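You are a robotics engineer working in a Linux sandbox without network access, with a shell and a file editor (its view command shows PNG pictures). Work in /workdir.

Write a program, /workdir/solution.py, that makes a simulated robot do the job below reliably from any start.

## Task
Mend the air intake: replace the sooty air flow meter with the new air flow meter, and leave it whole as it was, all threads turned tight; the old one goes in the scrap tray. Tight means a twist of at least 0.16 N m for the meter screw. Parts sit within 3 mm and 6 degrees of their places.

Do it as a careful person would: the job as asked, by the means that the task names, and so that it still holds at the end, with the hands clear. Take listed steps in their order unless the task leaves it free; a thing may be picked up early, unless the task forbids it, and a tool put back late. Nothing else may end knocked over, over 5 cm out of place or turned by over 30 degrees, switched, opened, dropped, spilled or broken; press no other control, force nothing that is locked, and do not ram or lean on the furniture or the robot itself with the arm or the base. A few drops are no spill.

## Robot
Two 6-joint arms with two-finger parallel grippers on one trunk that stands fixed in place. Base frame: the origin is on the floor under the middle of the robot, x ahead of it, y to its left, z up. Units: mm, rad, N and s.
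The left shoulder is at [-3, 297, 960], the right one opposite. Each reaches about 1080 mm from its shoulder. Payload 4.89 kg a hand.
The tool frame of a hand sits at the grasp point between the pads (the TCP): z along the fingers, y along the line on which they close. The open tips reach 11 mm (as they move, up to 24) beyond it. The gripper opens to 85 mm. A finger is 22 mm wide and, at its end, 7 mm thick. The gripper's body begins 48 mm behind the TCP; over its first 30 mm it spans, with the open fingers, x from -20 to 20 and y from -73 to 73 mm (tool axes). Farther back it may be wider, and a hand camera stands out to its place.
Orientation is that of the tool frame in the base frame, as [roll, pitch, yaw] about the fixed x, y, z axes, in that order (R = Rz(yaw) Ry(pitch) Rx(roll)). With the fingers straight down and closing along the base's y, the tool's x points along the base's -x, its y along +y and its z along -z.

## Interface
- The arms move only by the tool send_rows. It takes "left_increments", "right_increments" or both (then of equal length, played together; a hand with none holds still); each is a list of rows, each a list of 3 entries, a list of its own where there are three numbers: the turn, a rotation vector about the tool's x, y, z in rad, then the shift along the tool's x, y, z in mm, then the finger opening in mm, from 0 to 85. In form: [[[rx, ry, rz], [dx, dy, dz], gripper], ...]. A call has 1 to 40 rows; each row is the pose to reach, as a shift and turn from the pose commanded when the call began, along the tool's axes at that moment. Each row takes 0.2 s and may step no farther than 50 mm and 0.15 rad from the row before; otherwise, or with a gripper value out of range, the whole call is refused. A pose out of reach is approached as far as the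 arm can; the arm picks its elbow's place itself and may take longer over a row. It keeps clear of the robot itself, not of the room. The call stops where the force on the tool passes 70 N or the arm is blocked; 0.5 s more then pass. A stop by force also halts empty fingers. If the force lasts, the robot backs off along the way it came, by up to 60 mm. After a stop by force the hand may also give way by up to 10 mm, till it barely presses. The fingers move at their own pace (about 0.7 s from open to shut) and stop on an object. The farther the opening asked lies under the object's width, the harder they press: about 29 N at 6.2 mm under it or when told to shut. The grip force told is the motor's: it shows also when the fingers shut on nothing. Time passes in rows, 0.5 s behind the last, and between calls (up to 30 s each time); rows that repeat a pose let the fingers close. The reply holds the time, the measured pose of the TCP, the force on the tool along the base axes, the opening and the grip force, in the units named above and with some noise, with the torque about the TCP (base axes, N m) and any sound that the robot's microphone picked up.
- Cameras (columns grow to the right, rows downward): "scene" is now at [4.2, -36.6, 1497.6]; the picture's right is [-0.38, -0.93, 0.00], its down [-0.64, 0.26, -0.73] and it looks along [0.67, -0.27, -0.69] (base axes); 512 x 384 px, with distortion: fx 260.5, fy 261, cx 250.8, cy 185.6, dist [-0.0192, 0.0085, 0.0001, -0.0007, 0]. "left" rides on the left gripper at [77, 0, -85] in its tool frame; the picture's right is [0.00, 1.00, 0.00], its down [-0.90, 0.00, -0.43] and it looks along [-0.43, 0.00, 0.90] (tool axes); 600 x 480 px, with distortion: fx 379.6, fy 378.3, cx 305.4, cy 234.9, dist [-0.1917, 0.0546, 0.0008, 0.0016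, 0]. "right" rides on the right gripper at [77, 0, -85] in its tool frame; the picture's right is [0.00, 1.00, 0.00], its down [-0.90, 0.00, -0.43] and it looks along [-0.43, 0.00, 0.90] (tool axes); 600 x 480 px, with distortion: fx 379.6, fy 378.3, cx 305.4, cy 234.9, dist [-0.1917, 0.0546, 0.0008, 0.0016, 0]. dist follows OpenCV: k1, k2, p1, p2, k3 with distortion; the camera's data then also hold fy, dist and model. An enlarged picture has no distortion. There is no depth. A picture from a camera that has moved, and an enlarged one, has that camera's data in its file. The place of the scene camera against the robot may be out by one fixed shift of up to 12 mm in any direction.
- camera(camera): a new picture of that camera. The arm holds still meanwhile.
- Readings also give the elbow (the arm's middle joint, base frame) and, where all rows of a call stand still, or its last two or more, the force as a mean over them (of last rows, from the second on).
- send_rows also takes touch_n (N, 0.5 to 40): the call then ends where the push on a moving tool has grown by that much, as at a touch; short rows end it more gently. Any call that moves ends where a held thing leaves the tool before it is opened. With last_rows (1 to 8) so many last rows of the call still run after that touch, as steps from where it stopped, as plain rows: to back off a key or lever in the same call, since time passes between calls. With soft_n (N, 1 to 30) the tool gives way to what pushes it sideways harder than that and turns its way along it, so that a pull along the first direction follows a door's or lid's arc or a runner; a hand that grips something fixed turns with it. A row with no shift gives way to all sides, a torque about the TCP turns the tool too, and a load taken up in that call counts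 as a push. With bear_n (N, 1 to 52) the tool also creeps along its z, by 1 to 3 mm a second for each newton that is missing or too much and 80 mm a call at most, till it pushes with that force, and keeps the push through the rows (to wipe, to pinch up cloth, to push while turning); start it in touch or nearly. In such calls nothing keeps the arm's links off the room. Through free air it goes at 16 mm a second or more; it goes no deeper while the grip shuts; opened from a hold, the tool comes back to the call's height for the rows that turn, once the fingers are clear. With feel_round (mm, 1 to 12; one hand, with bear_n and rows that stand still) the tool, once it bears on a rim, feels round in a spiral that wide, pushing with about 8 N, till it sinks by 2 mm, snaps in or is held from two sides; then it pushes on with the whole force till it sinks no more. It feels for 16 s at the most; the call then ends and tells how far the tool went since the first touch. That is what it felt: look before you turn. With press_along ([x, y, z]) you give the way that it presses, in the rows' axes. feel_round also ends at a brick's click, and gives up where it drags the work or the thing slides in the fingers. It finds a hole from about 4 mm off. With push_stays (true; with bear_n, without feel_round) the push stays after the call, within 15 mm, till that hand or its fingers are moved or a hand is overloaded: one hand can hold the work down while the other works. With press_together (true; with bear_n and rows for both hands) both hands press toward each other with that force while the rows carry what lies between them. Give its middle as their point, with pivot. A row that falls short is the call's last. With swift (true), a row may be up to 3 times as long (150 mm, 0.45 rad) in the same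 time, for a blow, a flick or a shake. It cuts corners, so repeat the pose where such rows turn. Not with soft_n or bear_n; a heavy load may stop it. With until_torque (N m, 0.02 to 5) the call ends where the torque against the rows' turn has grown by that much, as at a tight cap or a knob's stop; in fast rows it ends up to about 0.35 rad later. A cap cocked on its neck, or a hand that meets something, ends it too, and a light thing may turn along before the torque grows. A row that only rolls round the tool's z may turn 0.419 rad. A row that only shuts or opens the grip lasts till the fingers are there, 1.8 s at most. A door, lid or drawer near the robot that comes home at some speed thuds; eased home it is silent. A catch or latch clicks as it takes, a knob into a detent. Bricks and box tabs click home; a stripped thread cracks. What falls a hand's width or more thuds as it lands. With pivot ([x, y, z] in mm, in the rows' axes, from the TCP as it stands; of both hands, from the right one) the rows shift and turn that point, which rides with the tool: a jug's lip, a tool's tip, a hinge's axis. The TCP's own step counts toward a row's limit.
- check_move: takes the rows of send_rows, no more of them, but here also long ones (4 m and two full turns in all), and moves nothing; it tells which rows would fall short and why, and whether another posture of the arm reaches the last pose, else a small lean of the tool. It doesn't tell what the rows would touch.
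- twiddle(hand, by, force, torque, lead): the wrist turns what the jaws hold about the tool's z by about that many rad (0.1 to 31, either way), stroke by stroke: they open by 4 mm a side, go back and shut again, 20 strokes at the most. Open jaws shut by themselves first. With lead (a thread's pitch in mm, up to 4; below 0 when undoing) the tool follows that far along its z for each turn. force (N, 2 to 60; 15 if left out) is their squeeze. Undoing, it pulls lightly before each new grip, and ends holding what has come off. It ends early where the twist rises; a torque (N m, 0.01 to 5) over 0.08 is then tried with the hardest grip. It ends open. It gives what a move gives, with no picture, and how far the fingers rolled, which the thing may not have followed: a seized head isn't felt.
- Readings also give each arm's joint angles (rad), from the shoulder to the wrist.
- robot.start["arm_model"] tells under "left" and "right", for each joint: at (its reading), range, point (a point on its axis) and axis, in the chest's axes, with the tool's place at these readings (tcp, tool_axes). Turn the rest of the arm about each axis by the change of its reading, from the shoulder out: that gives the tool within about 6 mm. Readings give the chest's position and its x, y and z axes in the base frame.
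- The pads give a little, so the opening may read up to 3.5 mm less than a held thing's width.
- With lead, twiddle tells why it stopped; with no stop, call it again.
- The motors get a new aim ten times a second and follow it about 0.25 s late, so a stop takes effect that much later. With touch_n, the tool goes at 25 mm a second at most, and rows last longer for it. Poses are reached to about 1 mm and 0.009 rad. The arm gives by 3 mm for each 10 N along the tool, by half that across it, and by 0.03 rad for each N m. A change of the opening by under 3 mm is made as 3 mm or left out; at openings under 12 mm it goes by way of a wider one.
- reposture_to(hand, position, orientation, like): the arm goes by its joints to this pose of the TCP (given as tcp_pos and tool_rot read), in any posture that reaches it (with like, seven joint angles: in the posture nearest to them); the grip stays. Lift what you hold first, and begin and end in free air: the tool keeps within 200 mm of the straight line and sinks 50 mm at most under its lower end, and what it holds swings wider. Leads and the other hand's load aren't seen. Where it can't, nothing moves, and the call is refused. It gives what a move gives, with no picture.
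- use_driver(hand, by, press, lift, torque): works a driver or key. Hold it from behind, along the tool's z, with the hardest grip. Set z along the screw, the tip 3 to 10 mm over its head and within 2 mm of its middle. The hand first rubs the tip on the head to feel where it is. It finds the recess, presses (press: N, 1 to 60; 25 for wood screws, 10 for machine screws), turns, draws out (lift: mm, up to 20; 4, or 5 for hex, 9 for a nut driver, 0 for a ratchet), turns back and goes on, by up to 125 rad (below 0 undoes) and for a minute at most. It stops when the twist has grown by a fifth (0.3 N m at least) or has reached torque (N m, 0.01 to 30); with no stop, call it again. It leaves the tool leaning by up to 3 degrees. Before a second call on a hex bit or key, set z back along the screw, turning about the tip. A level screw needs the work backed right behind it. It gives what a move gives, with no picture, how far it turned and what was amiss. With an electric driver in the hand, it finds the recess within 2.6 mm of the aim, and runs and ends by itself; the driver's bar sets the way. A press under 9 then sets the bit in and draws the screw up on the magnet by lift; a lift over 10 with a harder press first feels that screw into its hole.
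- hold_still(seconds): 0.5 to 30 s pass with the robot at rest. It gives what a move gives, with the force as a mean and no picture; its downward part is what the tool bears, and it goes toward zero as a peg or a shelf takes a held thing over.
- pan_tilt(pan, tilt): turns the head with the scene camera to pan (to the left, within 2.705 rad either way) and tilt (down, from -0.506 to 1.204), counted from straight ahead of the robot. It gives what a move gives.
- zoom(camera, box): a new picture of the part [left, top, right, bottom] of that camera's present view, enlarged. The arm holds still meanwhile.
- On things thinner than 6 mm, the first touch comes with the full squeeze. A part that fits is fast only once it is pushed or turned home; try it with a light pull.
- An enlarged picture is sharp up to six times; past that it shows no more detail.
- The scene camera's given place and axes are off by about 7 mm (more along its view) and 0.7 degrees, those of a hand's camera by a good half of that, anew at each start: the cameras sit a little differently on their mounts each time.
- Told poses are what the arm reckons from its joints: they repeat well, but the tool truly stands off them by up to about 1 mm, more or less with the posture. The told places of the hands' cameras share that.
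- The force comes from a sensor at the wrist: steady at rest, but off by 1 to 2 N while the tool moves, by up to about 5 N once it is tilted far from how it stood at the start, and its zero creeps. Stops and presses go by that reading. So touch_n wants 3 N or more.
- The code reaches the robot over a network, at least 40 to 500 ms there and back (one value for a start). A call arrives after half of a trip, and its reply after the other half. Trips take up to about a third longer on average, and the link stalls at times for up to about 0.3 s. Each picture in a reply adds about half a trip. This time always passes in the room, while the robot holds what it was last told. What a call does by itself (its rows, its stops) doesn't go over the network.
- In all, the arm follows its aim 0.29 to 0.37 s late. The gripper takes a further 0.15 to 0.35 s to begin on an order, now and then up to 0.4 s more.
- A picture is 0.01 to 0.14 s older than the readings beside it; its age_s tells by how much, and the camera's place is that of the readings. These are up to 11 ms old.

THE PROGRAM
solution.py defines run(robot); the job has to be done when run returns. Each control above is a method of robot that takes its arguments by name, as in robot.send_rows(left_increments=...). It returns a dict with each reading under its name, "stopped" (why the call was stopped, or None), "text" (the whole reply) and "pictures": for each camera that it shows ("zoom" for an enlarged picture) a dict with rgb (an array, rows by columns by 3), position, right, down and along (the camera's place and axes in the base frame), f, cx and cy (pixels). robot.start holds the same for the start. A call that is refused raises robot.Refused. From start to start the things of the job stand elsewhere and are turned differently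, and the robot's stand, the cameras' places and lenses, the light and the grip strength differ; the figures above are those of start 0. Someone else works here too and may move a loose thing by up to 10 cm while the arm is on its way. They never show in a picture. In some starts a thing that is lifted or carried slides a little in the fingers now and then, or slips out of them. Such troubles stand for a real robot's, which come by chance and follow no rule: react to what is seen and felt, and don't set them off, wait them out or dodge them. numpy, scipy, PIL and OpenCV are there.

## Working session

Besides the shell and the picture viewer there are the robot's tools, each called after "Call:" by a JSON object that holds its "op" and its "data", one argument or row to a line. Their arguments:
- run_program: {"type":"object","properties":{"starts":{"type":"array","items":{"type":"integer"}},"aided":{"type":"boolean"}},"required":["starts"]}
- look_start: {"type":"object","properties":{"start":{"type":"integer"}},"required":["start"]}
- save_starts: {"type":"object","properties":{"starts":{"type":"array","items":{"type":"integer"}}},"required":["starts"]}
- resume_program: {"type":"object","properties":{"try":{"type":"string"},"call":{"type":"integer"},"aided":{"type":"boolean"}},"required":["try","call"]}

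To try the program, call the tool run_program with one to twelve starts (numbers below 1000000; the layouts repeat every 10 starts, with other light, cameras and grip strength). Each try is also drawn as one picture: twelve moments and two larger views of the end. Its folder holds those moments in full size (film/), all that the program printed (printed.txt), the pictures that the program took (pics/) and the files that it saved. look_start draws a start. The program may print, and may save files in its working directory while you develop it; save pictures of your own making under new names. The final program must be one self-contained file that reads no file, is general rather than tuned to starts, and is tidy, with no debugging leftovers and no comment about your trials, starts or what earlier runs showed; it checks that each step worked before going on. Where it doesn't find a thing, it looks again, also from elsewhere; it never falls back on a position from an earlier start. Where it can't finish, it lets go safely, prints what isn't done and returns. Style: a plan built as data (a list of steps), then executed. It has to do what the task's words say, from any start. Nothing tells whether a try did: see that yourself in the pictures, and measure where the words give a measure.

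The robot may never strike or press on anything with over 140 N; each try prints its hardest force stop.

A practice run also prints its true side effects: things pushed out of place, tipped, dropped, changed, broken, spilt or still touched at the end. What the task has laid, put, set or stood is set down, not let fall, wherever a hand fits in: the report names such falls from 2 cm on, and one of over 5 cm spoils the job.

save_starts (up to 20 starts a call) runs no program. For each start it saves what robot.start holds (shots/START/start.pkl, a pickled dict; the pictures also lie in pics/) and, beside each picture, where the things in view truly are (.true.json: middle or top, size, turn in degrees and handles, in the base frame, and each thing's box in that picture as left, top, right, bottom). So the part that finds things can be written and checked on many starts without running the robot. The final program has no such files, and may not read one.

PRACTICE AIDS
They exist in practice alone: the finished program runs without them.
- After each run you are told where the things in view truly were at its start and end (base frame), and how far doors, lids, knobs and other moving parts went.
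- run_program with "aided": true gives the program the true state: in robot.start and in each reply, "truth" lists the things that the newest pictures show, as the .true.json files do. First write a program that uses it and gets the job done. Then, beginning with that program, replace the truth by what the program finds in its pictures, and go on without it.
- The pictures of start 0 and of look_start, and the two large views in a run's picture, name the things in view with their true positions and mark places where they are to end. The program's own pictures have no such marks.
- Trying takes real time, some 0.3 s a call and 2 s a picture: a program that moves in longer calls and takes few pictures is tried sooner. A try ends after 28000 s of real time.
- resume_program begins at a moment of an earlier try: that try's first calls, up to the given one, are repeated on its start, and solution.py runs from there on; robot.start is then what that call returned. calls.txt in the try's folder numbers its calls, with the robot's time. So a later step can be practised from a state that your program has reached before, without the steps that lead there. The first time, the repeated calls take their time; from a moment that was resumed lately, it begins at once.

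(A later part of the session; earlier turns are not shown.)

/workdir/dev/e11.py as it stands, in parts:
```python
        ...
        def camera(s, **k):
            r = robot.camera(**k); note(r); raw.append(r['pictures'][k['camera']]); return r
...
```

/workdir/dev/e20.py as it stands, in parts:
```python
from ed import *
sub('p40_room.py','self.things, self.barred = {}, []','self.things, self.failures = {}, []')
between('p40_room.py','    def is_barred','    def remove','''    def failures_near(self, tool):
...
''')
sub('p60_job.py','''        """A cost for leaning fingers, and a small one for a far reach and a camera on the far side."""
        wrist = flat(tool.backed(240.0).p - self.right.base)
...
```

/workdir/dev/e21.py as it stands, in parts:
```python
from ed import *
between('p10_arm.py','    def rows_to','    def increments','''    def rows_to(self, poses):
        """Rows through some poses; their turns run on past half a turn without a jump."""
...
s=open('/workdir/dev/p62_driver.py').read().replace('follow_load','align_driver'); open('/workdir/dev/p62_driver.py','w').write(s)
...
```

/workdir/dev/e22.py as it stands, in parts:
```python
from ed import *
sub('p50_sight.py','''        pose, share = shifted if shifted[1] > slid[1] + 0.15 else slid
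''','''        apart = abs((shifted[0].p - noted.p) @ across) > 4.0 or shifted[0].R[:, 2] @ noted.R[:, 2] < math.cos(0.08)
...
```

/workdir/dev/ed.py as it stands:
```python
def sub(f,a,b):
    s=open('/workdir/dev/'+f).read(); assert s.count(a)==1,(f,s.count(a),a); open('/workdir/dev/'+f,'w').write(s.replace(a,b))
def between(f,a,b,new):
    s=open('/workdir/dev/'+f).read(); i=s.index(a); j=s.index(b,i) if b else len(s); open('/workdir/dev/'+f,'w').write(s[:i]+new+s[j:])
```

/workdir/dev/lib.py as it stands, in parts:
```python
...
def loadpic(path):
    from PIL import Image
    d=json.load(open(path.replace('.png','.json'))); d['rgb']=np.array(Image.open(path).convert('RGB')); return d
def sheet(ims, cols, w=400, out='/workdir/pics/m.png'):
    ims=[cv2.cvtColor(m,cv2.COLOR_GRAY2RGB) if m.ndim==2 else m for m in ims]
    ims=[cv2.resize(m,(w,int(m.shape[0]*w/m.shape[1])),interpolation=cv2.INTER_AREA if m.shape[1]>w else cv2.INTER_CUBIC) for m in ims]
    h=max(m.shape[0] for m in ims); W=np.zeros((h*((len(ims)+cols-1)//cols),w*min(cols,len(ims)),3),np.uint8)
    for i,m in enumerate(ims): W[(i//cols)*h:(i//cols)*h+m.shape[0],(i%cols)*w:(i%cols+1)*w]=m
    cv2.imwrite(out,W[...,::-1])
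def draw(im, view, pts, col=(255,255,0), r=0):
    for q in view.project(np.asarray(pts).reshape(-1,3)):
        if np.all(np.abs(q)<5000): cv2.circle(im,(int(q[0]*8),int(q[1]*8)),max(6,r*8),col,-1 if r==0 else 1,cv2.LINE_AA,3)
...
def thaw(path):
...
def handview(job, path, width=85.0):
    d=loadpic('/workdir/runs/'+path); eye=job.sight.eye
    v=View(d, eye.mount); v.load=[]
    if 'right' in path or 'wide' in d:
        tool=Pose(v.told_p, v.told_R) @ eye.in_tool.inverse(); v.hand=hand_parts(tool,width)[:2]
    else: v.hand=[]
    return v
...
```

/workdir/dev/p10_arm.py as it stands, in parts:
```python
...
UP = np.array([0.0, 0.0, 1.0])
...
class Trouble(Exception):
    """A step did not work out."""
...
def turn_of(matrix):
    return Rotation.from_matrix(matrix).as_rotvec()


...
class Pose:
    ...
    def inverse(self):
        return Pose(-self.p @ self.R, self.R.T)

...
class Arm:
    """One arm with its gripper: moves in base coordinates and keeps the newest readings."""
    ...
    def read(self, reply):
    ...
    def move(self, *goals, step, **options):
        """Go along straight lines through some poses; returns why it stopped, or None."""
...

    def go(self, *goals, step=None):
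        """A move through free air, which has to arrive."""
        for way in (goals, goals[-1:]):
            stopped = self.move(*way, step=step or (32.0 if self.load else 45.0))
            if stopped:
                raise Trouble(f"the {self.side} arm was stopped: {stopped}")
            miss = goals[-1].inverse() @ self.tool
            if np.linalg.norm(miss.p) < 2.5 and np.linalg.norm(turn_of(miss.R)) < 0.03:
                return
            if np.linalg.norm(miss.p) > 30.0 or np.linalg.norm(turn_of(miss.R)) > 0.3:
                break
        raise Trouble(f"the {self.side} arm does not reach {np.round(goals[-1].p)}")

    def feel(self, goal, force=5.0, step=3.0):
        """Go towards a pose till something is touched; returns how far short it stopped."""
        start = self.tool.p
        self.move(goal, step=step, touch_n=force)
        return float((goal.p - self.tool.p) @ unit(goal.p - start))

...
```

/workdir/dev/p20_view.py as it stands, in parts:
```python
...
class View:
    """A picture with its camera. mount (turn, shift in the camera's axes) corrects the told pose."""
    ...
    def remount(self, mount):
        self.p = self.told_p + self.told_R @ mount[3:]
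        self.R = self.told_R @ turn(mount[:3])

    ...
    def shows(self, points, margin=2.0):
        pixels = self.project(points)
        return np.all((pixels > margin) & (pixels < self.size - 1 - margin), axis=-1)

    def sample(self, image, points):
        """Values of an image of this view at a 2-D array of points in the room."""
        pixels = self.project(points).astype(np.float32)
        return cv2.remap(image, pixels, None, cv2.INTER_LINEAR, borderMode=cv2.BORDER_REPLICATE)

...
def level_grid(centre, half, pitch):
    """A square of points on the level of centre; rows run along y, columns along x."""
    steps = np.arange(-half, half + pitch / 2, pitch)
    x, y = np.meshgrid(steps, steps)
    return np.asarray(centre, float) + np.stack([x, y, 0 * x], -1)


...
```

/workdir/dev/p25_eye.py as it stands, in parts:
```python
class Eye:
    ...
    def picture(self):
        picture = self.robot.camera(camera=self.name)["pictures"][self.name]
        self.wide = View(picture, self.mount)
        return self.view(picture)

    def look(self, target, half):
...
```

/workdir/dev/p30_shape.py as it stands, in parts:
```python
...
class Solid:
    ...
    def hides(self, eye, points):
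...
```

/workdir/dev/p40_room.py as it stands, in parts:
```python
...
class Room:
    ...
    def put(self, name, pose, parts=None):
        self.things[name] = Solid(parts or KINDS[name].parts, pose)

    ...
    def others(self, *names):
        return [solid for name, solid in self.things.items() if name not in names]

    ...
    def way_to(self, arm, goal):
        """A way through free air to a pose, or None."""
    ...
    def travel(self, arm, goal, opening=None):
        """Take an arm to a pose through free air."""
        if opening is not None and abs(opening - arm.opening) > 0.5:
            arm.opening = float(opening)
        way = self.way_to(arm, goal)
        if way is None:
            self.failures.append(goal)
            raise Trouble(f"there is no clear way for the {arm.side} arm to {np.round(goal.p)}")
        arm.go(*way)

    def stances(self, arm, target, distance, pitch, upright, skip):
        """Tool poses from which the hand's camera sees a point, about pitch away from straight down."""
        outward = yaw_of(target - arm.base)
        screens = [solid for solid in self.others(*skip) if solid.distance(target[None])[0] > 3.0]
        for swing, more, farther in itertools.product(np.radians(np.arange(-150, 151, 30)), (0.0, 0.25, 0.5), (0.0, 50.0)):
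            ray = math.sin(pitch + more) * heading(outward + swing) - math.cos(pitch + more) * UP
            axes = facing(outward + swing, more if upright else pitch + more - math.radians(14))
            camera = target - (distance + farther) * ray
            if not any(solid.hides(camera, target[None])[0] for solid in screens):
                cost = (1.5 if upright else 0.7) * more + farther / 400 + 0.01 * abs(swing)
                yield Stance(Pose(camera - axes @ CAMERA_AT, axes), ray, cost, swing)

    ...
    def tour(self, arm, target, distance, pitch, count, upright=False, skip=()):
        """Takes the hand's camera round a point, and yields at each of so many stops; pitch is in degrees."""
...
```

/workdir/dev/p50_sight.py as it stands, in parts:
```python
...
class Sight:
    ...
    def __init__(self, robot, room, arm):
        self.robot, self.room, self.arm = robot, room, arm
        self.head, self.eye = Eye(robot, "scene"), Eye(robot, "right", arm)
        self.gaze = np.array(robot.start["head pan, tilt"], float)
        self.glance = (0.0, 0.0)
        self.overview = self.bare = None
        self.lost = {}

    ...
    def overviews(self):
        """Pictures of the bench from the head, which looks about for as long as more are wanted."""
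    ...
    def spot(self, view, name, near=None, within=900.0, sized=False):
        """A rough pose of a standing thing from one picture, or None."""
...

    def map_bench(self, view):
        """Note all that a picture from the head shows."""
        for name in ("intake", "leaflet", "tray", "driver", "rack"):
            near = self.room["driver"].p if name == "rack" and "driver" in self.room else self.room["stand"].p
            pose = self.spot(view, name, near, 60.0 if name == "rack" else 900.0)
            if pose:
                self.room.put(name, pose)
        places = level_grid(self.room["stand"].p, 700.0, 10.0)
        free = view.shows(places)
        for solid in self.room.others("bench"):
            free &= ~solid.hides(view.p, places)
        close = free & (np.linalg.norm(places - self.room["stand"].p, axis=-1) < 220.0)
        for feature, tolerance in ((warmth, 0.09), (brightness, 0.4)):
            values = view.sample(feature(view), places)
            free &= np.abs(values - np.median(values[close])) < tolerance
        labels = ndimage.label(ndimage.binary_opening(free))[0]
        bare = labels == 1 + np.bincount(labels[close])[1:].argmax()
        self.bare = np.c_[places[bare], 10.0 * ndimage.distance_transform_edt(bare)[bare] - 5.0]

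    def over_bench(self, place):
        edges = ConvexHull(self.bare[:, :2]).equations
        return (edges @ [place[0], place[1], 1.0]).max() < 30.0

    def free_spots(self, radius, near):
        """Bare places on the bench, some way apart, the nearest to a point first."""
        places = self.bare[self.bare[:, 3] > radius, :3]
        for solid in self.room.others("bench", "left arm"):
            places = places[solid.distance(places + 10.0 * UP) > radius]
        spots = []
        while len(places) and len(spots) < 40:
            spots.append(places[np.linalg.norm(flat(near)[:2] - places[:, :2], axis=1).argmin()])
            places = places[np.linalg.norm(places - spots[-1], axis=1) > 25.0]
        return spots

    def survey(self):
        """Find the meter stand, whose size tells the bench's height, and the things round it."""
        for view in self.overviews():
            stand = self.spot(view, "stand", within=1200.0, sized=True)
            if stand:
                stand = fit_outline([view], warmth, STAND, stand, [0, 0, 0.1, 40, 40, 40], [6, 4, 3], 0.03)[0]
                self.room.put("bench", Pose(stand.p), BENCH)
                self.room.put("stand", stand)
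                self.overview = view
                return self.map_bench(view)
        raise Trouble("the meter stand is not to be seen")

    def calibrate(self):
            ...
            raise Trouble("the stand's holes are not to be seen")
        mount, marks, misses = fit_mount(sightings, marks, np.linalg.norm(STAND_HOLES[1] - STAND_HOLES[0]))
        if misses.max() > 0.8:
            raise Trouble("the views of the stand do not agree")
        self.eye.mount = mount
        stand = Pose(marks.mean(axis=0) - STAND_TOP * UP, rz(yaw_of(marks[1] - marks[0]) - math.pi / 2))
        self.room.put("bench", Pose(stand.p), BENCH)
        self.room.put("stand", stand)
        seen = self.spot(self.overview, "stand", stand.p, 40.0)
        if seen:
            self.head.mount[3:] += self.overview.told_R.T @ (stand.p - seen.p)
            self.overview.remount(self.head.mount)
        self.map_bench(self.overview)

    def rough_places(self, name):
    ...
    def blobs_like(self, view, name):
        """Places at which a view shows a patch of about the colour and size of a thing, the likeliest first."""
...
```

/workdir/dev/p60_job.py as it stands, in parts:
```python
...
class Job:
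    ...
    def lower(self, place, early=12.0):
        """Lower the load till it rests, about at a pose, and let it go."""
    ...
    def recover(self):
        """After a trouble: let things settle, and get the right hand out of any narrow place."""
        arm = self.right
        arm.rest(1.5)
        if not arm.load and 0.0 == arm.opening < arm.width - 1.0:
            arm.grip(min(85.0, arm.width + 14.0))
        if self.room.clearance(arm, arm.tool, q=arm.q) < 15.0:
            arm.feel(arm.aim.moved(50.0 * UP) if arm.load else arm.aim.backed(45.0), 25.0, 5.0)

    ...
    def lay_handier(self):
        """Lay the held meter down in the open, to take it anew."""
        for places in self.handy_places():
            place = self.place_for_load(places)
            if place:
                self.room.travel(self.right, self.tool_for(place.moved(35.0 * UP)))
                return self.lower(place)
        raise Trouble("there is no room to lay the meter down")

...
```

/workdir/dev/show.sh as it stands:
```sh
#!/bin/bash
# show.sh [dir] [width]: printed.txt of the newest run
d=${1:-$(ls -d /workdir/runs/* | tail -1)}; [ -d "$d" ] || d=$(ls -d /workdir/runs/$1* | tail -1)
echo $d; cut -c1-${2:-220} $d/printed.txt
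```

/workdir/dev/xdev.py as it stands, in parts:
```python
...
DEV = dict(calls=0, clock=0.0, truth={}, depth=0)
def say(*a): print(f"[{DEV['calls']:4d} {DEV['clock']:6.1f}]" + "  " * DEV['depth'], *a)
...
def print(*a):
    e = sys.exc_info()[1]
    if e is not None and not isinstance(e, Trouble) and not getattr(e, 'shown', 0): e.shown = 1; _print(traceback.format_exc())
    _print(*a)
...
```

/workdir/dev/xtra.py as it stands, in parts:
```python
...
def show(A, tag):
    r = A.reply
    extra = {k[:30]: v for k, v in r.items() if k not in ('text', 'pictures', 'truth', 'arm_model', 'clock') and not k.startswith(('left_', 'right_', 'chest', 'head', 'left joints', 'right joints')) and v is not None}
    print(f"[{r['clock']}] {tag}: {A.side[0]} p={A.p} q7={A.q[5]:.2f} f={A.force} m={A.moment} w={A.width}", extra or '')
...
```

```bash
cd /workdir/dev; cat p64_screws.py p90_plan.py xdev.py lib.py build.py brief.sh ed.py
```

```text
    # ---- the screws

    def over_screw(self, head, sense, height):
        """The upright tool pose with the driver's tip over a screw, wound up for a stroke."""
        arm = self.right
        tool = Pose(head + 110.0 * UP, facing(yaw_of(head - arm.base)))
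        q = arm.chain.posture(tool)
        axes = tool.R @ rz(-sense * STROKE / 2 - arm.chain.roll_sign * q[5])
        return Pose(head + height * UP - axes @ arm.load.in_hand.p, axes)

    def roll_rows(self, angles, start=Pose(np.zeros(3))):
        """Rows that roll the tool about the driver's tip, from a pose given in the tool's axes."""
        tip = self.right.load.in_hand.p
        poses = [start @ Pose(tip - rz(angle) @ tip, rz(angle)) for angle in angles]
        return [(turn_of(pose.R), pose.p) for pose in poses]

    def stroke(self, head, angle, rows, torque):
        """Press the driver's tip into a screw and turn it; notes and returns how high the head then stands."""
        arm = self.right
        shift = (head + 1.0 * UP - (arm.aim @ arm.load.in_hand).p) @ arm.aim.R
        angles = np.r_[0.0, 0.0, np.linspace(0.0, angle, rows + 1), angle, angle]
        arm.send(self.roll_rows(angles, Pose(shift)), bear_n=10.0, until_torque=torque)
        head[2] = (arm.tool @ arm.load.in_hand).p[2] + RECESS
        return head[2] - self.room["intake"].p[2]

    def wind_back(self, sense):
        """Draw the driver out of the recess, set it upright, turn it back for the next stroke and look at it."""
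        arm = self.right
        angle = -sense * STROKE / 2 - arm.roll
        angles = np.linspace(0.0, angle, math.ceil(abs(angle) / 0.4) + 1)
        tip, upright = arm.load.in_hand.p, turn(np.cross(UP, -UP @ arm.aim.R))
        arm.send(self.roll_rows([0.0], Pose(-6.0 * UP)) + self.roll_rows([0.0], Pose(-12.0 * UP))
                 + self.roll_rows(angles, Pose(tip - upright @ tip - 12.0 * UP, upright)))
        self.check_driver()

    def check_driver(self):
        if not (self.sight.follow_driver() and drives_well(self.right.load.in_hand, self.right.width)):
            raise Trouble("the driver has shifted in the fingers")

    def draw_out(self):
        """Ease the twist, under which the tip would stick, and lift the driver off the screw."""
        arm = self.right
        for _ in range(3):
            for _ in range(6):
                if arm.load and abs(arm.moment[2]) > 0.09:
                    arm.send(self.roll_rows([-math.copysign(0.03, arm.moment[2])] * 3))
            if arm.feel(arm.aim.moved(30.0 * UP), 22.0, 3.0) < 20.0:
                return
        raise Trouble("the driver sticks in the screw")

    def set_driver(self, k, sense):
        """Bring the driver's tip close over a screw in the intake; returns the place of its head."""
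        if self.heads[k] is None:
            self.heads[k] = self.sight.see_screw(self.room["intake"], k)
        if self.heads[k] is None:
            raise Trouble("the screw is not to be seen")
        self.wield_driver()
        self.room.travel(self.right, self.over_screw(self.heads[k], sense, 25.0))
        self.check_driver()
        self.right.go(self.over_screw(self.heads[k], sense, 5.0), step=8.0)
        return self.heads[k]

    def undo_screw(self, k):
        """Turn a screw of the old meter till it rises no more."""
        arm = self.right
        head, heights = self.set_driver(k, -1), []
        try:
            while len(heights) < 16:
                heights.append(self.stroke(head, -STROKE, 12, 0.55))
                if heights[-1] < max(heights + [SCREW_TIGHT]) - 2.5 or arm.stopped:
                    break
                if len(heights) > 2 and heights[-1] - heights[-2] < 0.25:
                    if heights[-1] > SCREW_FREE - 2.5 and (len(heights) > 8 or heights[-1] - heights[-3] < 0.4):
                        return
                    if len(heights) > 3 and heights[-1] - heights[-4] < 0.3:
                        break
                self.wind_back(-1)
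            self.heads[k] = None
            raise Trouble("the driver does not turn the screw out")
        finally:
            self.draw_out()

    def take_screw(self, head, k):
        """Lift a loose screw out of an ear of the old meter; returns whether it came."""
        arm, outward = self.right, math.copysign(1.0, EARS[k][0])
        grasp = grasp_at([3.5 * outward, 0, -7.3], -UP, [0, -outward, 0], SCREW_HEAD)
        tool = Pose(head, self.room["intake"].R) @ grasp.tool
        self.room.travel(arm, tool.backed(25.0), 20.0)
        if arm.feel(tool, 5.0, 2.0) > 1.5:
            raise Trouble("the fingers met something on the way to the screw")
        miss = (tool.inverse() @ arm.tool).p
        if abs(arm.grip(0.0) - SCREW_HEAD) > 2.0:
            raise Trouble("the fingers did not close on the screw's head")
        arm.load = Load("screw", SCREW, grasp.tool.inverse().moved(-miss * [1, 0, 1]), arm.width)
        if arm.feel(arm.aim.moved(25.0 * UP), 6.0, 2.5) < 18.0:
            return True
        arm.load = None
        arm.grip(20.0)
        arm.go(arm.aim.backed(30.0), step=8.0)
        return False

    def insert_screw(self, meter, k):
        """Stand the held screw in an ear of a meter; it can only be off its place along the pads."""
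        arm = self.right
        places = [Pose(meter(EARS[k] + SCREW_LENGTH * UP), rz(meter.yaw + swing)) for swing in (0.0, 0.15, -0.15, 0.3, -0.3)]
        tools = [tool for tool in map(self.tool_for, places) if arm.chain.posture(tool) is not None]
        if not tools:
            raise Trouble("the hand does not reach the ear")
        self.room.travel(arm, tools[0].moved(25.0 * UP))
        for along in (0.0, 1.2, -1.2, 2.4, -2.4):
            tool = tools[0] @ Pose([along, 0.0, 0.0])
            arm.go(tool.moved(10.0 * UP), step=8.0)
            if arm.feel(tool, 3.0, 1.0) < 3.5:
                arm.load = None
                arm.grip(20.0)
                return arm.go(arm.aim.backed(30.0), step=8.0)
            arm.go(arm.aim.moved(4.0 * UP), step=4.0)
        raise Trouble("the screw does not go into the ear")

    def move_screw(self, k):
        """Move a loose screw from its ear of the old meter to the same ear of the new one."""
        arm = self.right
        for _ in range(3):
            if arm.load and arm.load.name == "screw":
                self.sight.find_near("new meter")
            else:
                self.fetch_driver()
                self.stand_new_meter()
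                head = self.heads[k] = self.sight.see_screw(self.room["intake"], k)
                if head is None:
                    break
                if not self.take_screw(head, k):
                    self.undo_screw(k)
                    continue
            self.insert_screw(self.room["new meter"], k)
            break
        if self.sight.see_screw(self.room["new meter"], k) is None:
            raise Trouble("the screw does not stand in the new meter's ear")

    def drive_screw(self, k):
        """Turn a screw of the new meter down, and then tight."""
        arm = self.right
        head = self.set_driver(k, 1)
        heights = [head[2] - self.room["intake"].p[2]]
        try:
            while len(heights) < 18:
                heights.append(self.stroke(head, STROKE, 14 if heights[-1] > SCREW_TIGHT + 2.6 else 35, 0.14))
                if heights[-1] < min(heights[-2], SCREW_FREE) - 3.5:
                    break
                if (arm.stopped or arm.moment[2] > 0.08) and self.tighten():
                    if heights[-1] < SCREW_TIGHT + 2.8:
                        return
                    break
                if len(heights) > 5 and abs(heights[-1] - heights[-5]) < 0.4:
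                    break
                self.wind_back(1)
            self.heads[k] = None
            raise Trouble("the driver does not turn the screw down")
        finally:
            self.draw_out()

    def tighten(self):
        """Turn on in small steps till the twist is well over what is asked; gives up if it stays low."""
        arm, twists = self.right, []
        while arm.roll < 2.97 and (len(twists) < 5 or twists[-1] > 0.08):
            arm.send(self.roll_rows([0.025 if twists and twists[-1] > 0.12 else 0.05] * 4), bear_n=10.0)
            twists.append(arm.moment[2])
            if twists[-1] > 2.0 * TIGHT or sum(twists[-4:]) > 4 * 1.5 * TIGHT:
                return True
        return False


# ---------------------------------------------------------------- the plan

ATTEMPTS = 10
PLAN = [
    ("look over the bench", Job.survey),
    ("calibrate the hand's camera", Job.calibrate),
    ("find the old meter in the intake", Job.find_seat),
    ("stand the new meter in the meter stand", Job.stand_new_meter),
    ("choose where to pass the driver", Job.choose_depot),
    ("bring the left hand there", Job.ready_left),
    ("fetch the driver", Job.fetch_driver),
    ("undo the first screw", Job.undo_screw, 0),
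    ("undo the second screw", Job.undo_screw, 1),
    ("move the first screw to the new meter", Job.move_screw, 0),
    ("move the second screw to the new meter", Job.move_screw, 1),
    ("lay the old meter in the scrap tray", Job.scrap_old_meter),
    ("push the new meter home", Job.fit_new_meter),
    ("drive the first screw tight", Job.drive_screw, 0),
    ("drive the second screw tight", Job.drive_screw, 1),
    ("stand the driver in its rack", Job.return_driver),
    ("take the hands clear", Job.clear_hands),
]
GIVE_UP = [("set down what is held", Job.set_down)] + PLAN[-2:]


def carry_out(job, title, step, *arguments):
    """Do one step, again after a trouble; returns whether it worked."""
    for attempt in range(ATTEMPTS):
        try:
            if attempt:
                job.recover()
            step(job, *arguments)
            return True
        except Exception as trouble:
            print(f"{title}: {trouble}")
            if isinstance(trouble, Slipped):
                job.room.remove(trouble.name)
                job.sight.lost[trouble.name] = trouble.pose
    return False


def run(robot):
    job = Job(robot)
    for number, step in enumerate(PLAN):
        if not carry_out(job, *step):
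            tidied = [step for step in GIVE_UP if carry_out(job, *step)]
            print("Not done: " + "; ".join(step[0] for step in PLAN[number:] if step not in tidied) + ".")
            return
    print("Done.")


# ======== dev hooks ========
import pickle, time, sys, os, traceback
np.set_printoptions(suppress=True, precision=2, linewidth=170)
Pose.__repr__ = lambda s: f"P({s.p} y{math.degrees(s.yaw):.1f} t{math.degrees(s.tilt):.1f})"
DEV = dict(calls=0, clock=0.0, truth={}, depth=0)
def say(*a): print(f"[{DEV['calls']:4d} {DEV['clock']:6.1f}]" + "  " * DEV['depth'], *a)
def brief(x):
    if isinstance(x, (View, Arm, Job)): return type(x).__name__[0]
    if isinstance(x, Grasp): return f"G(w{x.width} z{x.tool.R[:,2]} y{x.tool.R[:,1]})"
    if isinstance(x, (list, tuple)): return "[" + ", ".join(brief(y) for y in x[:4]) + (f"..{len(x)}" if len(x) > 4 else "") + "]"
    if isinstance(x, (float, np.floating)): return f"{x:.2f}"
    return str(x).replace("\n", "")
class Spy:
    def __init__(s, robot): s.r = robot; s.start = robot.start; s.Refused = robot.Refused; s.note(robot.start)
    def note(s, r):
        DEV['clock'] = r.get('clock', DEV['clock']); DEV['reply'] = r
        tr = r.get('truth') or []
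        for n in {t['name'] for t in tr}: DEV['truth'][n] = [t for t in tr if t['name'] == n]
    def __getattr__(s, name):
        if name.startswith('__'): raise AttributeError(name)
        f = getattr(s.r, name)
        def g(**k):
            DEV['calls'] += 1
            r = f(**k); s.note(r)
            if r.get('stopped'): say('   stop:', str(r['stopped'])[:160])
            for line in r.get('text', '').splitlines():
                if any(w in line.lower() for w in ('sound', 'thud', 'crack', 'click', 'heard')): say('   SOUND:', line[:200])
            return r
        return g
def trace(owner, name, after=None, args=True):
    f = getattr(owner, name) if isinstance(owner, type) else globals()[name]
    def g(*a, **k):
        DEV['depth'] += 1; t0 = time.process_time()
        try: r = f(*a, **k)
        except Trouble as e:
            DEV['depth'] -= 1; say(name, 'RAISED', e); raise
        DEV['depth'] -= 1
        say(name, brief([x for x in a if not isinstance(x, (Job, Sight, Room, Arm))]) if args else '', '->', brief(r), after(*a) if after else '', f'cpu {time.process_time()-t0:.1f}' if time.process_time() - t0 > 1 else '')
        return r
    if isinstance(owner, type): setattr(owner, name, g)
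    else: globals()[name] = g
def armstate(a): return f"{a.side[0]} p={a.tool.p} f={a.force} m={a.moment} w={a.width} q5={a.q[5]:.2f}"
def tr(name): return [(t.get('centre'), t.get('yaw'), t.get('tilt')) for t in DEV['truth'].get(name, [])]
for n in ('find_standing', 'find_holes', 'see_screw', 'find_seat', 'find_loose', 'find_near', 'still_there', 'inspect_meter', 'still_stands', 'tray_holds_meter', 'inspect_driver', 'see_handle'):
    if hasattr(Sight, n): trace(Sight, n)
trace(Sight, 'calibrate', lambda s: f"mount {np.degrees(s.eye.mount[:3])} {s.eye.mount[3:]} " + str({k: v.pose for k, v in s.room.things.items()}))
trace(Sight, 'survey', lambda s: str({k: v.pose for k, v in s.room.things.items()}))
trace(Arm, 'feel', lambda a, *x: armstate(a)); trace(Arm, 'grip', lambda a, *x: armstate(a))
for n in ('nudge', 'take', 'let_go', 'lay_handier', 'recover', 'pass_driver', 'take_screw', 'insert_screw'): trace(Job, n)
trace(Job, 'choose_depot', lambda j: f"{j.depot}")
for n in ('choose_grasp', 'place_for_load'): trace(Job, n, args=False)
for n in ('stroke', 'tighten'): trace(Job, n, lambda j, *a: armstate(j.right))
_fit = Sight.fit
def fit_(s, views, name, *a, **k):
    r = _fit(s, views, name, *a, **k); DEV.setdefault('shares', []).append(round(float(r[1]), 2)); return r
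Sight.fit = fit_
for n in ('find_loose', 'find_near', 'still_there'):
    def mk(f):
        def g(*a, **k):
            DEV['shares'] = []
            try: return f(*a, **k)
            finally: say('     shares', DEV['shares'])
        return g
    setattr(Sight, n, mk(getattr(Sight, n)))
_print = print
def print(*a):
    e = sys.exc_info()[1]
    if e is not None and not isinstance(e, Trouble) and not getattr(e, 'shown', 0): e.shown = 1; _print(traceback.format_exc())
    _print(*a)
def freeze(job):
    def enc(o):
        if isinstance(o, Spy): return ('SPY',)
        if isinstance(o, (Grasp, Kind)): return ('NT', type(o).__name__, [enc(x) for x in o])
        if type(o).__name__ in globals() and isinstance(globals()[type(o).__name__], type) and hasattr(o, '__dict__'):
            if id(o) in seen: return ('REF', id(o))
            seen.add(id(o)); return ('OBJ', type(o).__name__, id(o), {k: enc(v) for k, v in o.__dict__.items() if k != 'logs'})
        if isinstance(o, dict): return ('D', {k: enc(v) for k, v in o.items()})
        if isinstance(o, list): return ('L', [enc(v) for v in o])
        if isinstance(o, tuple): return ('T', [enc(v) for v in o])
        return ('V', o)
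    seen = set(); return enc(job)
def thaw(e, spy):
    refs = {}
    def dec(e):
        if e[0] == 'SPY': return spy
        if e[0] == 'NT': return globals()[e[1]](*[dec(x) for x in e[2]])
        if e[0] == 'REF': return refs[e[1]]
        if e[0] == 'OBJ':
            o = refs[e[2]] = object.__new__(globals()[e[1]])
            for k, v in e[3].items(): o.__dict__[k] = dec(v)
            if e[1] == 'Room': o.__dict__.setdefault('failures', [])
            return o
        if e[0] == 'D': return {k: dec(v) for k, v in e[1].items()}
        if e[0] == 'L': return [dec(v) for v in e[1]]
        if e[0] == 'T': return tuple(dec(v) for v in e[1])
        return e[1]
    return dec(e)
def run(robot):
    spy = Spy(robot); first = 0
    if RESUME:
        import base64, zlib
        first, DEV['calls'], e = pickle.loads(zlib.decompress(base64.b64decode(RESUME))); job = thaw(e, spy)
    else: job = Job(spy)
    for number, (title, *step) in enumerate(PLAN):
        if number < first: continue
        pickle.dump((number, DEV['calls'], freeze(job)), open(f'state{number}.pkl', 'wb'))
        if number == STOP: break
        say(f'==== {number} {title}')
        if not carry_out(job, title, *step):
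            say('FAILED', title); break
    else:
        pickle.dump((len(PLAN), DEV['calls'], freeze(job)), open(f'state{len(PLAN)}.pkl', 'wb'))
    if 'extra' in globals(): extra(job)
    say('end'); _print('.' * 1700)
_reaches = Arm.reaches
def reaches_(s, goals):
    r = _reaches(s, goals)
    if not r: say('check_move', r, goals[-1], DEV['reply'].get('text', '')[:300])
    return r
Arm.reaches = reaches_
_go = Arm.go
def go_(s, *goals, **k):
    try: return _go(s, *goals, **k)
    except Trouble as e:
        if 'not reach' in str(e):
            say('LAST REPLY', DEV['reply'].get('text', '')[:900].replace('\n', ' | '))
            row = s.aim.inverse() @ goals[-1]
            r = s.robot.r.check_move(**{s.side + '_increments': [[list(map(float, turn_of(row.R))), list(map(float, row.p)), s.opening]]}); DEV['calls'] += 1
            say('CHECK', r.get('text', '')[:900].replace('\n', ' | '), 'goal', goals[-1], 'at', s.tool, s.q)
        raise
Arm.go = go_
import glob
exec(''.join(open('/workdir/dev/'+f).read() for f in sorted(x.split('/')[-1] for x in glob.glob('/workdir/dev/p[0-9][0-9]_*.py'))))
import pickle, json, time
np.set_printoptions(suppress=True, precision=3, linewidth=160)
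def loadpic(path):
    from PIL import Image
    d=json.load(open(path.replace('.png','.json'))); d['rgb']=np.array(Image.open(path).convert('RGB')); return d
def sheet(ims, cols, w=400, out='/workdir/pics/m.png'):
    ims=[cv2.cvtColor(m,cv2.COLOR_GRAY2RGB) if m.ndim==2 else m for m in ims]
    ims=[cv2.resize(m,(w,int(m.shape[0]*w/m.shape[1])),interpolation=cv2.INTER_AREA if m.shape[1]>w else cv2.INTER_CUBIC) for m in ims]
    h=max(m.shape[0] for m in ims); W=np.zeros((h*((len(ims)+cols-1)//cols),w*min(cols,len(ims)),3),np.uint8)
    for i,m in enumerate(ims): W[(i//cols)*h:(i//cols)*h+m.shape[0],(i%cols)*w:(i%cols+1)*w]=m
    cv2.imwrite(out,W[...,::-1])
def draw(im, view, pts, col=(255,255,0), r=0):
    for q in view.project(np.asarray(pts).reshape(-1,3)):
        if np.all(np.abs(q)<5000): cv2.circle(im,(int(q[0]*8),int(q[1]*8)),max(6,r*8),col,-1 if r==0 else 1,cv2.LINE_AA,3)
def ring(c,r,n=60):
    a=np.linspace(0,2*np.pi,n); return np.asarray(c)+r*np.stack([np.cos(a),np.sin(a),0*a],-1)
def data(s): return pickle.load(open(f'/workdir/runs/014_start{s}/data.pkl','rb'))
def wire(im, view, parts, pose, col=(255,255,0)):
    for part in parts:
        h=cv2.convexHull(np.round(np.clip(view.project(pose(part)),-4000,4000)*8).astype(np.int32)); cv2.polylines(im,[h],True,col,1,cv2.LINE_AA,3)
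class NoRobot:
    class Refused(Exception): pass
def thaw(path):
    refs = {}
    def dec(e):
        if e[0] == 'SPY': return NoRobot()
        if e[0] == 'NT': return globals()[e[1]](*[dec(x) for x in e[2]])
        if e[0] == 'REF': return refs[e[1]]
        if e[0] == 'OBJ':
            o = refs[e[2]] = object.__new__(globals()[e[1]])
            for k, v in e[3].items(): o.__dict__[k] = dec(v)
            if e[1] == 'Room': o.__dict__.setdefault('failures', [])
            return o
        if e[0] == 'D': return {k: dec(v) for k, v in e[1].items()}
        if e[0] == 'L': return [dec(v) for v in e[1]]
        if e[0] == 'T': return tuple(dec(v) for v in e[1])
        return e[1]
    return dec(pickle.load(open('/workdir/runs/'+path,'rb'))[2])
Pose.__repr__ = lambda s: f"P({s.p} y{math.degrees(s.yaw):.1f} t{math.degrees(s.tilt):.1f})"
def handview(job, path, width=85.0):
    d=loadpic('/workdir/runs/'+path); eye=job.sight.eye
    v=View(d, eye.mount); v.load=[]
    if 'right' in path or 'wide' in d:
        tool=Pose(v.told_p, v.told_R) @ eye.in_tool.inverse(); v.hand=hand_parts(tool,width)[:2]
    else: v.hand=[]
    return v
def triples(path='/workdir/dev/triples.pkl'):
    for tag,V,things,P in pickle.load(open(path,'rb')):
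        views=[]
        for d in V: v=object.__new__(View); v.__dict__.update(d); views.append(v)
        room=Room()
        for k,(p,R) in things.items(): room.put(k,Pose(p,R),BENCH if k=='bench' else None)
        s=object.__new__(Sight); s.room=room
        yield tag,views,s,Pose(*P)
"""build.py final | dev [stop=N] [from=runs/xxx:N] [extra=file]"""
import sys, glob, base64, zlib, pickle
src=''.join(open(f).read() for f in sorted(glob.glob('/workdir/dev/p[0-9][0-9]_*.py')))
if sys.argv[1]=='dev':
    o=dict(a.split('=') for a in sys.argv[2:]); res=None
    if 'from' in o:
        d,n=o['from'].split(':'); b=open(f'/workdir/runs/{d}/state{n}.pkl','rb').read(); res=base64.b64encode(zlib.compress(b)).decode(); print('resume', d, 'at call',pickle.loads(b)[1])
    src+=open('/workdir/dev/xdev.py').read()+f"\nATTEMPTS = {o.get('att',1)}\nSTOP = {o.get('stop',99)}\n"+(open('/workdir/dev/'+o['extra']).read() if 'extra' in o else '')+f"\nRESUME = {res!r}\n"
compile(src,'solution.py','exec'); open('/workdir/solution.py','w').write(src); print(len(src.splitlines()),'lines')
#!/bin/bash
/workdir/dev/show.sh "$1" 260 | grep -v "shares\|feel \|grip \|stop:\|let_go\|still_there.*True\|place_for_load\|choose_grasp\|\.\.\.\.\." | sed -e 's/stroke \[\[[^]]*\], //' -e 's/see_screw \[P([^)]*), /see_screw /' | cut -c1-${2:-150}
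def sub(f,a,b):
    s=open('/workdir/dev/'+f).read(); assert s.count(a)==1,(f,s.count(a),a); open('/workdir/dev/'+f,'w').write(s.replace(a,b))
def between(f,a,b,new):
    s=open('/workdir/dev/'+f).read(); i=s.index(a); j=s.index(b,i) if b else len(s); open('/workdir/dev/'+f,'w').write(s[:i]+new+s[j:])
```

```bash
cd /workdir/dev; cat > t32.py <<'E'
exec(open('/workdir/dev/lib.py').read())
job=thaw('037_start62/state3.pkl'); s=job.sight
print({k:v.pose for k,v in job.room.things.items()})
print('bare hull', s.bare[ConvexHull(s.bare[:,:2]).vertices,:2])
print(s.over_bench([495,37]))
import os
print(sorted(os.listdir('/workdir/runs/037_start62/pics'))[:40])
E
python3 t32.py; ./brief.sh 037_start62 200 | head -60
```

```text
{'left arm': P([0. 0. 0.] y0.0 t0.0), 'bench': P([772.259  24.625 740.103] y0.0 t0.0), 'stand': P([772.259  24.625 740.103] y142.0 t0.0), 'intake': P([ 883.995 -197.855  835.103] y-45.1 t0.0), 'leaflet': P([1094.847  -40.161  740.103] y-36.4 t0.0), 'tray': P([ 971.962 -402.059  740.103] y146.0 t0.0), 'driver': P([1072.264 -255.999  745.103] y-11.5 t0.0), 'rack': P([1069.203 -266.61   740.103] y92.9 t0.0), 'old meter': P([ 883.995 -197.855  835.103] y-45.1 t0.0)}
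bare hull [[ 582.259  364.625]
 [ 582.259  -85.375]
 [ 592.259 -175.375]
 [ 842.259 -425.375]
 [1102.259 -675.375]
 [1232.259 -675.375]
 [1292.259 -635.375]
 [1322.259 -605.375]
 [1472.259 -435.375]
 [1472.259 -155.375]
 [1052.259  364.625]
 [ 882.259  534.625]
 [ 842.259  554.625]
 [ 652.259  434.625]]
False
['000_left.json', '000_left.png', '000_right.json', '000_right.png', '000_scene.json', '000_scene.png', '005_scene.json', '005_scene.png', '006_zoom.json', '006_zoom.png', '010_right.json', '010_right.png', '013_zoom.json', '013_zoom.png', '017_zoom.json', '017_zoom.png', '020_zoom.json', '020_zoom.png', '024_zoom.json', '024_zoom.png', '027_zoom.json', '027_zoom.png', '031_zoom.json', '031_zoom.png', '034_zoom.json', '034_zoom.png', '038_zoom.json', '038_zoom.png', '041_zoom.json', '041_zoom.png', '045_zoom.json', '045_zoom.png', '046_zoom.json', '046_zoom.png', '049_right.json', '049_right.png', '053_zoom.json', '053_zoom.png', '056_zoom.json', '056_zoom.png']
/workdir/runs/037_start62
[   0    0.0] ==== 0 look over the bench
[   6    3.9] survey [] -> None {'left arm': P([0. 0. 0.] y0.0 t0.0), 'bench': P([777.62  41.   740.43] y0.0 t0.0), 'stand': P([777.62  41.   740.43] y141.8 t0.0), 'intake': P([ 881.47 -182.33  835.43
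[   6    3.9] ==== 1 calibrate the hand's camera
[  27   30.6] calibrate [] -> None mount [ 0.45 -0.12  0.12] [ 3.66 -2.6  -9.62] {'left arm': P([0. 0. 0.] y0.0 t0.0), 'bench': P([772.26  24.62 740.1 ] y0.0 t0.0), 'stand': P([772.26  24.62 740.1 ] y
[  27   30.6] ==== 2 find the old meter in the intake
[  33   40.4]   see_screw 0, 20.00] -> [ 869.85 -176.51  845.37]  
[  39   47.5]   see_screw 1, 20.00] -> [ 893.19 -222.73  844.65]  
[  40   47.5] find_seat [] -> [[ 869.85 -176.51  845.37], [ 893.19 -222.73  844.65]]  
[  40   47.5] ==== 3 stand the new meter in the meter stand
[  52   57.8]   find_loose [new meter] -> P([903.63  49.04 765.19] y-133.7 t65.9)  cpu 3.1
[  52   57.8] find_near [new meter] -> P([903.63  49.04 765.19] y-133.7 t65.9)  cpu 3.1
[  57   70.2] take [new meter, G(w16.0 z[-0.6  0.8  0. ] y[-0.8 -0.6  0. ])] -> None  
[  61   80.0] lay_handier RAISED the new meter met something on its way down
stand the new meter in the meter stand: the new meter met something on its way down
[  62   82.1] recover [] -> None  
stand the new meter in the meter stand: the new meter slipped out of the fingers
[  65   87.4] recover [] -> None  
[ 153  187.4]   find_loose RAISED the new meter is not to be found
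[ 153  187.4] find_near RAISED the new meter is not to be found
stand the new meter in the meter stand: the new meter is not to be found
[ 154  191.9] recover [] -> None  
[ 243  291.4]   find_loose RAISED the new meter is not to be found
[ 243  291.4] find_near RAISED the new meter is not to be found
stand the new meter in the meter stand: the new meter is not to be found
[ 244  295.6] recover [] -> None  
[ 334  399.4]   find_loose RAISED the new meter is not to be found
[ 334  399.4] find_near RAISED the new meter is not to be found
stand the new meter in the meter stand: the new meter is not to be found
[ 335  403.9] recover [] -> None  
[ 433  519.8]   find_loose RAISED the new meter is not to be found
[ 433  519.8] find_near RAISED the new meter is not to be found
stand the new meter in the meter stand: the new meter is not to be found
[ 434  522.2] recover [] -> None  
[ 532  640.2]   find_loose RAISED the new meter is not to be found
[ 532  640.2] find_near RAISED the new meter is not to be found
stand the new meter in the meter stand: the new meter is not to be found
[ 533  642.6] recover [] -> None  
[ 622  745.3]   find_loose RAISED the new meter is not to be found
[ 622  745.3] find_near RAISED the new meter is not to be found
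stand the new meter in the meter stand: the new meter is not to be found
[ 623  749.6] recover [] -> None  
[ 712  853.7]   find_loose RAISED the new meter is not to be found
[ 712  853.7] find_near RAISED the new meter is not to be found
stand the new meter in the meter stand: the new meter is not to be found
[ 713  856.1] recover [] -> None  
[ 802  955.3]   find_loose RAISED the new meter is not to be found
[ 802  955.3] find_near RAISED the new meter is not to be found
stand the new meter in the meter stand: the new meter is not to be found
[ 802  955.3] FAILED stand the new meter in the meter stand
[ 802  955.3] end
```

View /workdir/runs/037_start62/pics/105_scene.png

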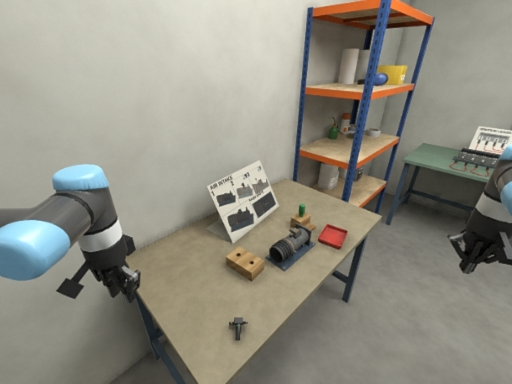

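```bash
cd /workdir/dev; cp p*.py old/; cat > e23.py <<'E'
from ed import *
# eye keeps a full view
sub('p25_eye.py','''        picture = self.robot.camera(camera=self.name)["pictures"][self.name]
        self.wide = View(picture, self.mount)
        return self.view(picture)
''','''        picture = self.robot.camera(camera=self.name)["pictures"][self.name]
        self.wide = self.view(picture)
        return self.view(picture)
''')
# arm
between('p10_arm.py','    def go(self, *goals, step=None):','    def feel(','''    def arrives(self, goals, step=None, within=2.5):
        """A move through free air; returns whether it ends that close to the last pose."""
        for way in (goals, goals[-1:]):
            stopped = self.move(*way, step=step or (32.0 if self.load else 45.0))
            if stopped:
                raise Trouble(f"the {self.side} arm was stopped: {stopped}")
            miss = goals[-1].inverse() @ self.tool
            off = max(np.linalg.norm(miss.p), 85.0 * np.linalg.norm(turn_of(miss.R)))
            if not within < off < 30.0:
                break
        return off <= within

    def go(self, goal, step=None):
        if not self.arrives([goal], step):
            raise Trouble(f"the {self.side} arm does not reach {np.round(goal.p)}")

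''')
between('p40_room.py','        way = self.way_to(arm, goal)\n        if way is None:','    def stances(','''        way = self.way_to(arm, goal)
        if way is None or not arm.arrives(way):
            self.failures.append(goal)
            raise Trouble(f"the {arm.side} arm finds no way to {np.round(goal.p)}")

''')
sub('p40_room.py','''                if way:
                    arm.go(*way)
                    visited''','''                if way and arm.arrives(way, within=20.0):
                    visited''')
# bench map
between('p50_sight.py','    def map_bench(self, view):','    def free_spots(','''    def map_bench(self):
        """Note all that the head's first pictures show."""
        close_up, wide = self.overview
        for name in ("intake", "leaflet", "tray", "driver", "rack"):
            near = self.room["driver"].p if name == "rack" and "driver" in self.room else self.room["stand"].p
            pose = self.spot(close_up, name, near, 60.0 if name == "rack" else 900.0)
            if pose:
                self.room.put(name, pose)
        self.bare = self.bare_places(close_up)
        self.edges = ConvexHull(np.vstack([self.bare, self.bare_places(wide)])[:, :2]).equations

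    def bare_places(self, view):
        """Points at which a view shows bare bench, each with the room round it."""
        places = level_grid(self.room["stand"].p, 800.0, 10.0)
        free = view.shows(places)
        for solid in self.room.others("bench"):
            free &= ~solid.hides(view.p, places)
        close = free & (np.linalg.norm(places - self.room["stand"].p, axis=-1) < 220.0)
        for feature, tolerance in ((warmth, 0.09), (brightness, 0.4)):
            values = view.sample(feature(view), places)
            free &= np.abs(values - np.median(values[close])) < tolerance
        labels = ndimage.label(ndimage.binary_opening(free))[0]
        bare = labels == 1 + np.bincount(labels[close])[1:].argmax()
        return np.c_[places[bare], 10.0 * ndimage.distance_transform_edt(bare)[bare] - 5.0]

    def over_bench(self, place):
        return (self.edges @ [place[0], place[1], 1.0]).max() < 30.0

''')
sub('p50_sight.py','self.overview = self.bare = None','self.overview = self.bare = self.edges = None')
sub('p50_sight.py','''                self.overview = view
                return self.map_bench(view)''','''                self.overview = (view, self.head.wide)
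                return self.map_bench()''')
sub('p50_sight.py','''        seen = self.spot(self.overview, "stand", stand.p, 40.0)
        if seen:
            self.head.mount[3:] += self.overview.told_R.T @ (stand.p - seen.p)
            self.overview.remount(self.head.mount)
        self.map_bench(self.overview)
''','''        seen = self.spot(self.overview[0], "stand", stand.p, 40.0)
        if seen:
            self.head.mount[3:] += self.overview[0].told_R.T @ (stand.p - seen.p)
        for view in self.overview:
            view.remount(self.head.mount)
        self.map_bench()
''')
sub('p50_sight.py','''        for view in self.overviews():
            yield from self.blobs_like(view, name)[:3]
''','''        for view in self.overviews():
            yield from self.blobs_like(view, name)[:3] + self.blobs_like(self.head.wide, name)[:3]
        for centre in self.free_spots(30.0, self.room["stand"].p, 230.0):
            for _ in self.room.tour(self.arm, centre + 60.0 * UP, 330.0, 12, 1):
                yield from self.blobs_like(self.eye.picture(), name)[:3]
''')
sub('p50_sight.py','def free_spots(self, radius, near):','def free_spots(self, radius, near, apart=25.0):')
sub('p50_sight.py','places - spots[-1], axis=1) > 25.0]','places - spots[-1], axis=1) > apart]')
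sub('p60_job.py','''        if not arm.load and 0.0 == arm.opening < arm.width - 1.0:''','''        if not arm.load and arm.opening == 0.0:''')
sub('p60_job.py','''                return self.lower(place)
        raise Trouble("there is no room to lay''','''                return self.lower(place, 30.0)
        raise Trouble("there is no room to lay''')
between('xdev.py','_go = Arm.go',None,'''_arrives = Arm.arrives
def arrives_(s, goals, *a, **k):
    r = _arrives(s, goals, *a, **k)
    if not r: say('FELL SHORT', goals[-1], 'at', s.tool, DEV['reply'].get('text', '')[:500].replace('\\n', ' | '))
    return r
Arm.arrives = arrives_
''')
E
python3 e23.py; grep -n "\.go(" p*.py | cut -c1-150
cat > t32.py <<'E'
exec(open('/workdir/dev/lib.py').read())
ims=[]
for r in ['037_start60','037_start62','037_start64','037_start66','037_start67','032_start53','032_start58','032_start59']:
    job=thaw(r+'/state3.pkl'); s=job.sight
    f=sorted(glob.glob(f'/workdir/runs/{r}/pics/*_scene.png'))[1]
    wide=s.head.view(loadpic(f))
    s.overview=(s.overview,wide); s.map_bench()
    im=wide.rgb.copy(); im=cv2.resize(im,None,fx=1,fy=1)
    g=level_grid(s.room['stand'].p,900,20).reshape(-1,3)
    draw(im,wide,[p for p in g if s.over_bench(p) and (s.edges@[p[0],p[1],1]).max()>5],(255,0,0))
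    draw(im,wide,s.free_spots(30.0,s.room['stand'].p,230.0),(0,0,255),3)
    ims.append(im)
    if '62' in r:
        for p in ('080_right','094_right','098_right','105_scene','129_scene'):
            v=handview(job,f'{r}/pics/{p}.png',0.0) if 'right' in p else s.head.view(loadpic(f'/workdir/runs/{r}/pics/{p}.png'))
            print(p,s.blobs_like(v,'new meter'))
sheet(ims,4,480)
E
python3 t32.py
```

```text
p60_job.py:93:                    arm.go(arm.aim.moved(-3.0 * way))
p60_job.py:94:                arm.go(arm.aim.moved(70.0 * UP), step=15.0)
p60_job.py:133:        arm.go(arm.aim.backed(back), step=12.0)
p64_screws.py:61:        self.right.go(self.over_screw(self.heads[k], sense, 5.0), step=8.0)
p64_screws.py:100:        arm.go(arm.aim.backed(30.0), step=8.0)
p64_screws.py:113:            arm.go(tool.moved(10.0 * UP), step=8.0)
p64_screws.py:117:                return arm.go(arm.aim.backed(30.0), step=8.0)
p64_screws.py:118:            arm.go(arm.aim.moved(4.0 * UP), step=4.0)
080_right [array([497.182,  38.948, 765.103]), array([729.187,  78.449, 765.103])]
094_right [array([495.757,  36.198, 765.103])]
098_right [array([509.132,  34.622, 765.103])]
105_scene [array([494.505,  40.723, 765.103]), array([693.751, 446.132, 765.103])]
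129_scene [array([496.072,  41.904, 765.103]), array([944.413, 212.019, 765.103]), array([886.512,  96.914, 765.103]), array([1005.889, -505.375,  765.103])]
```

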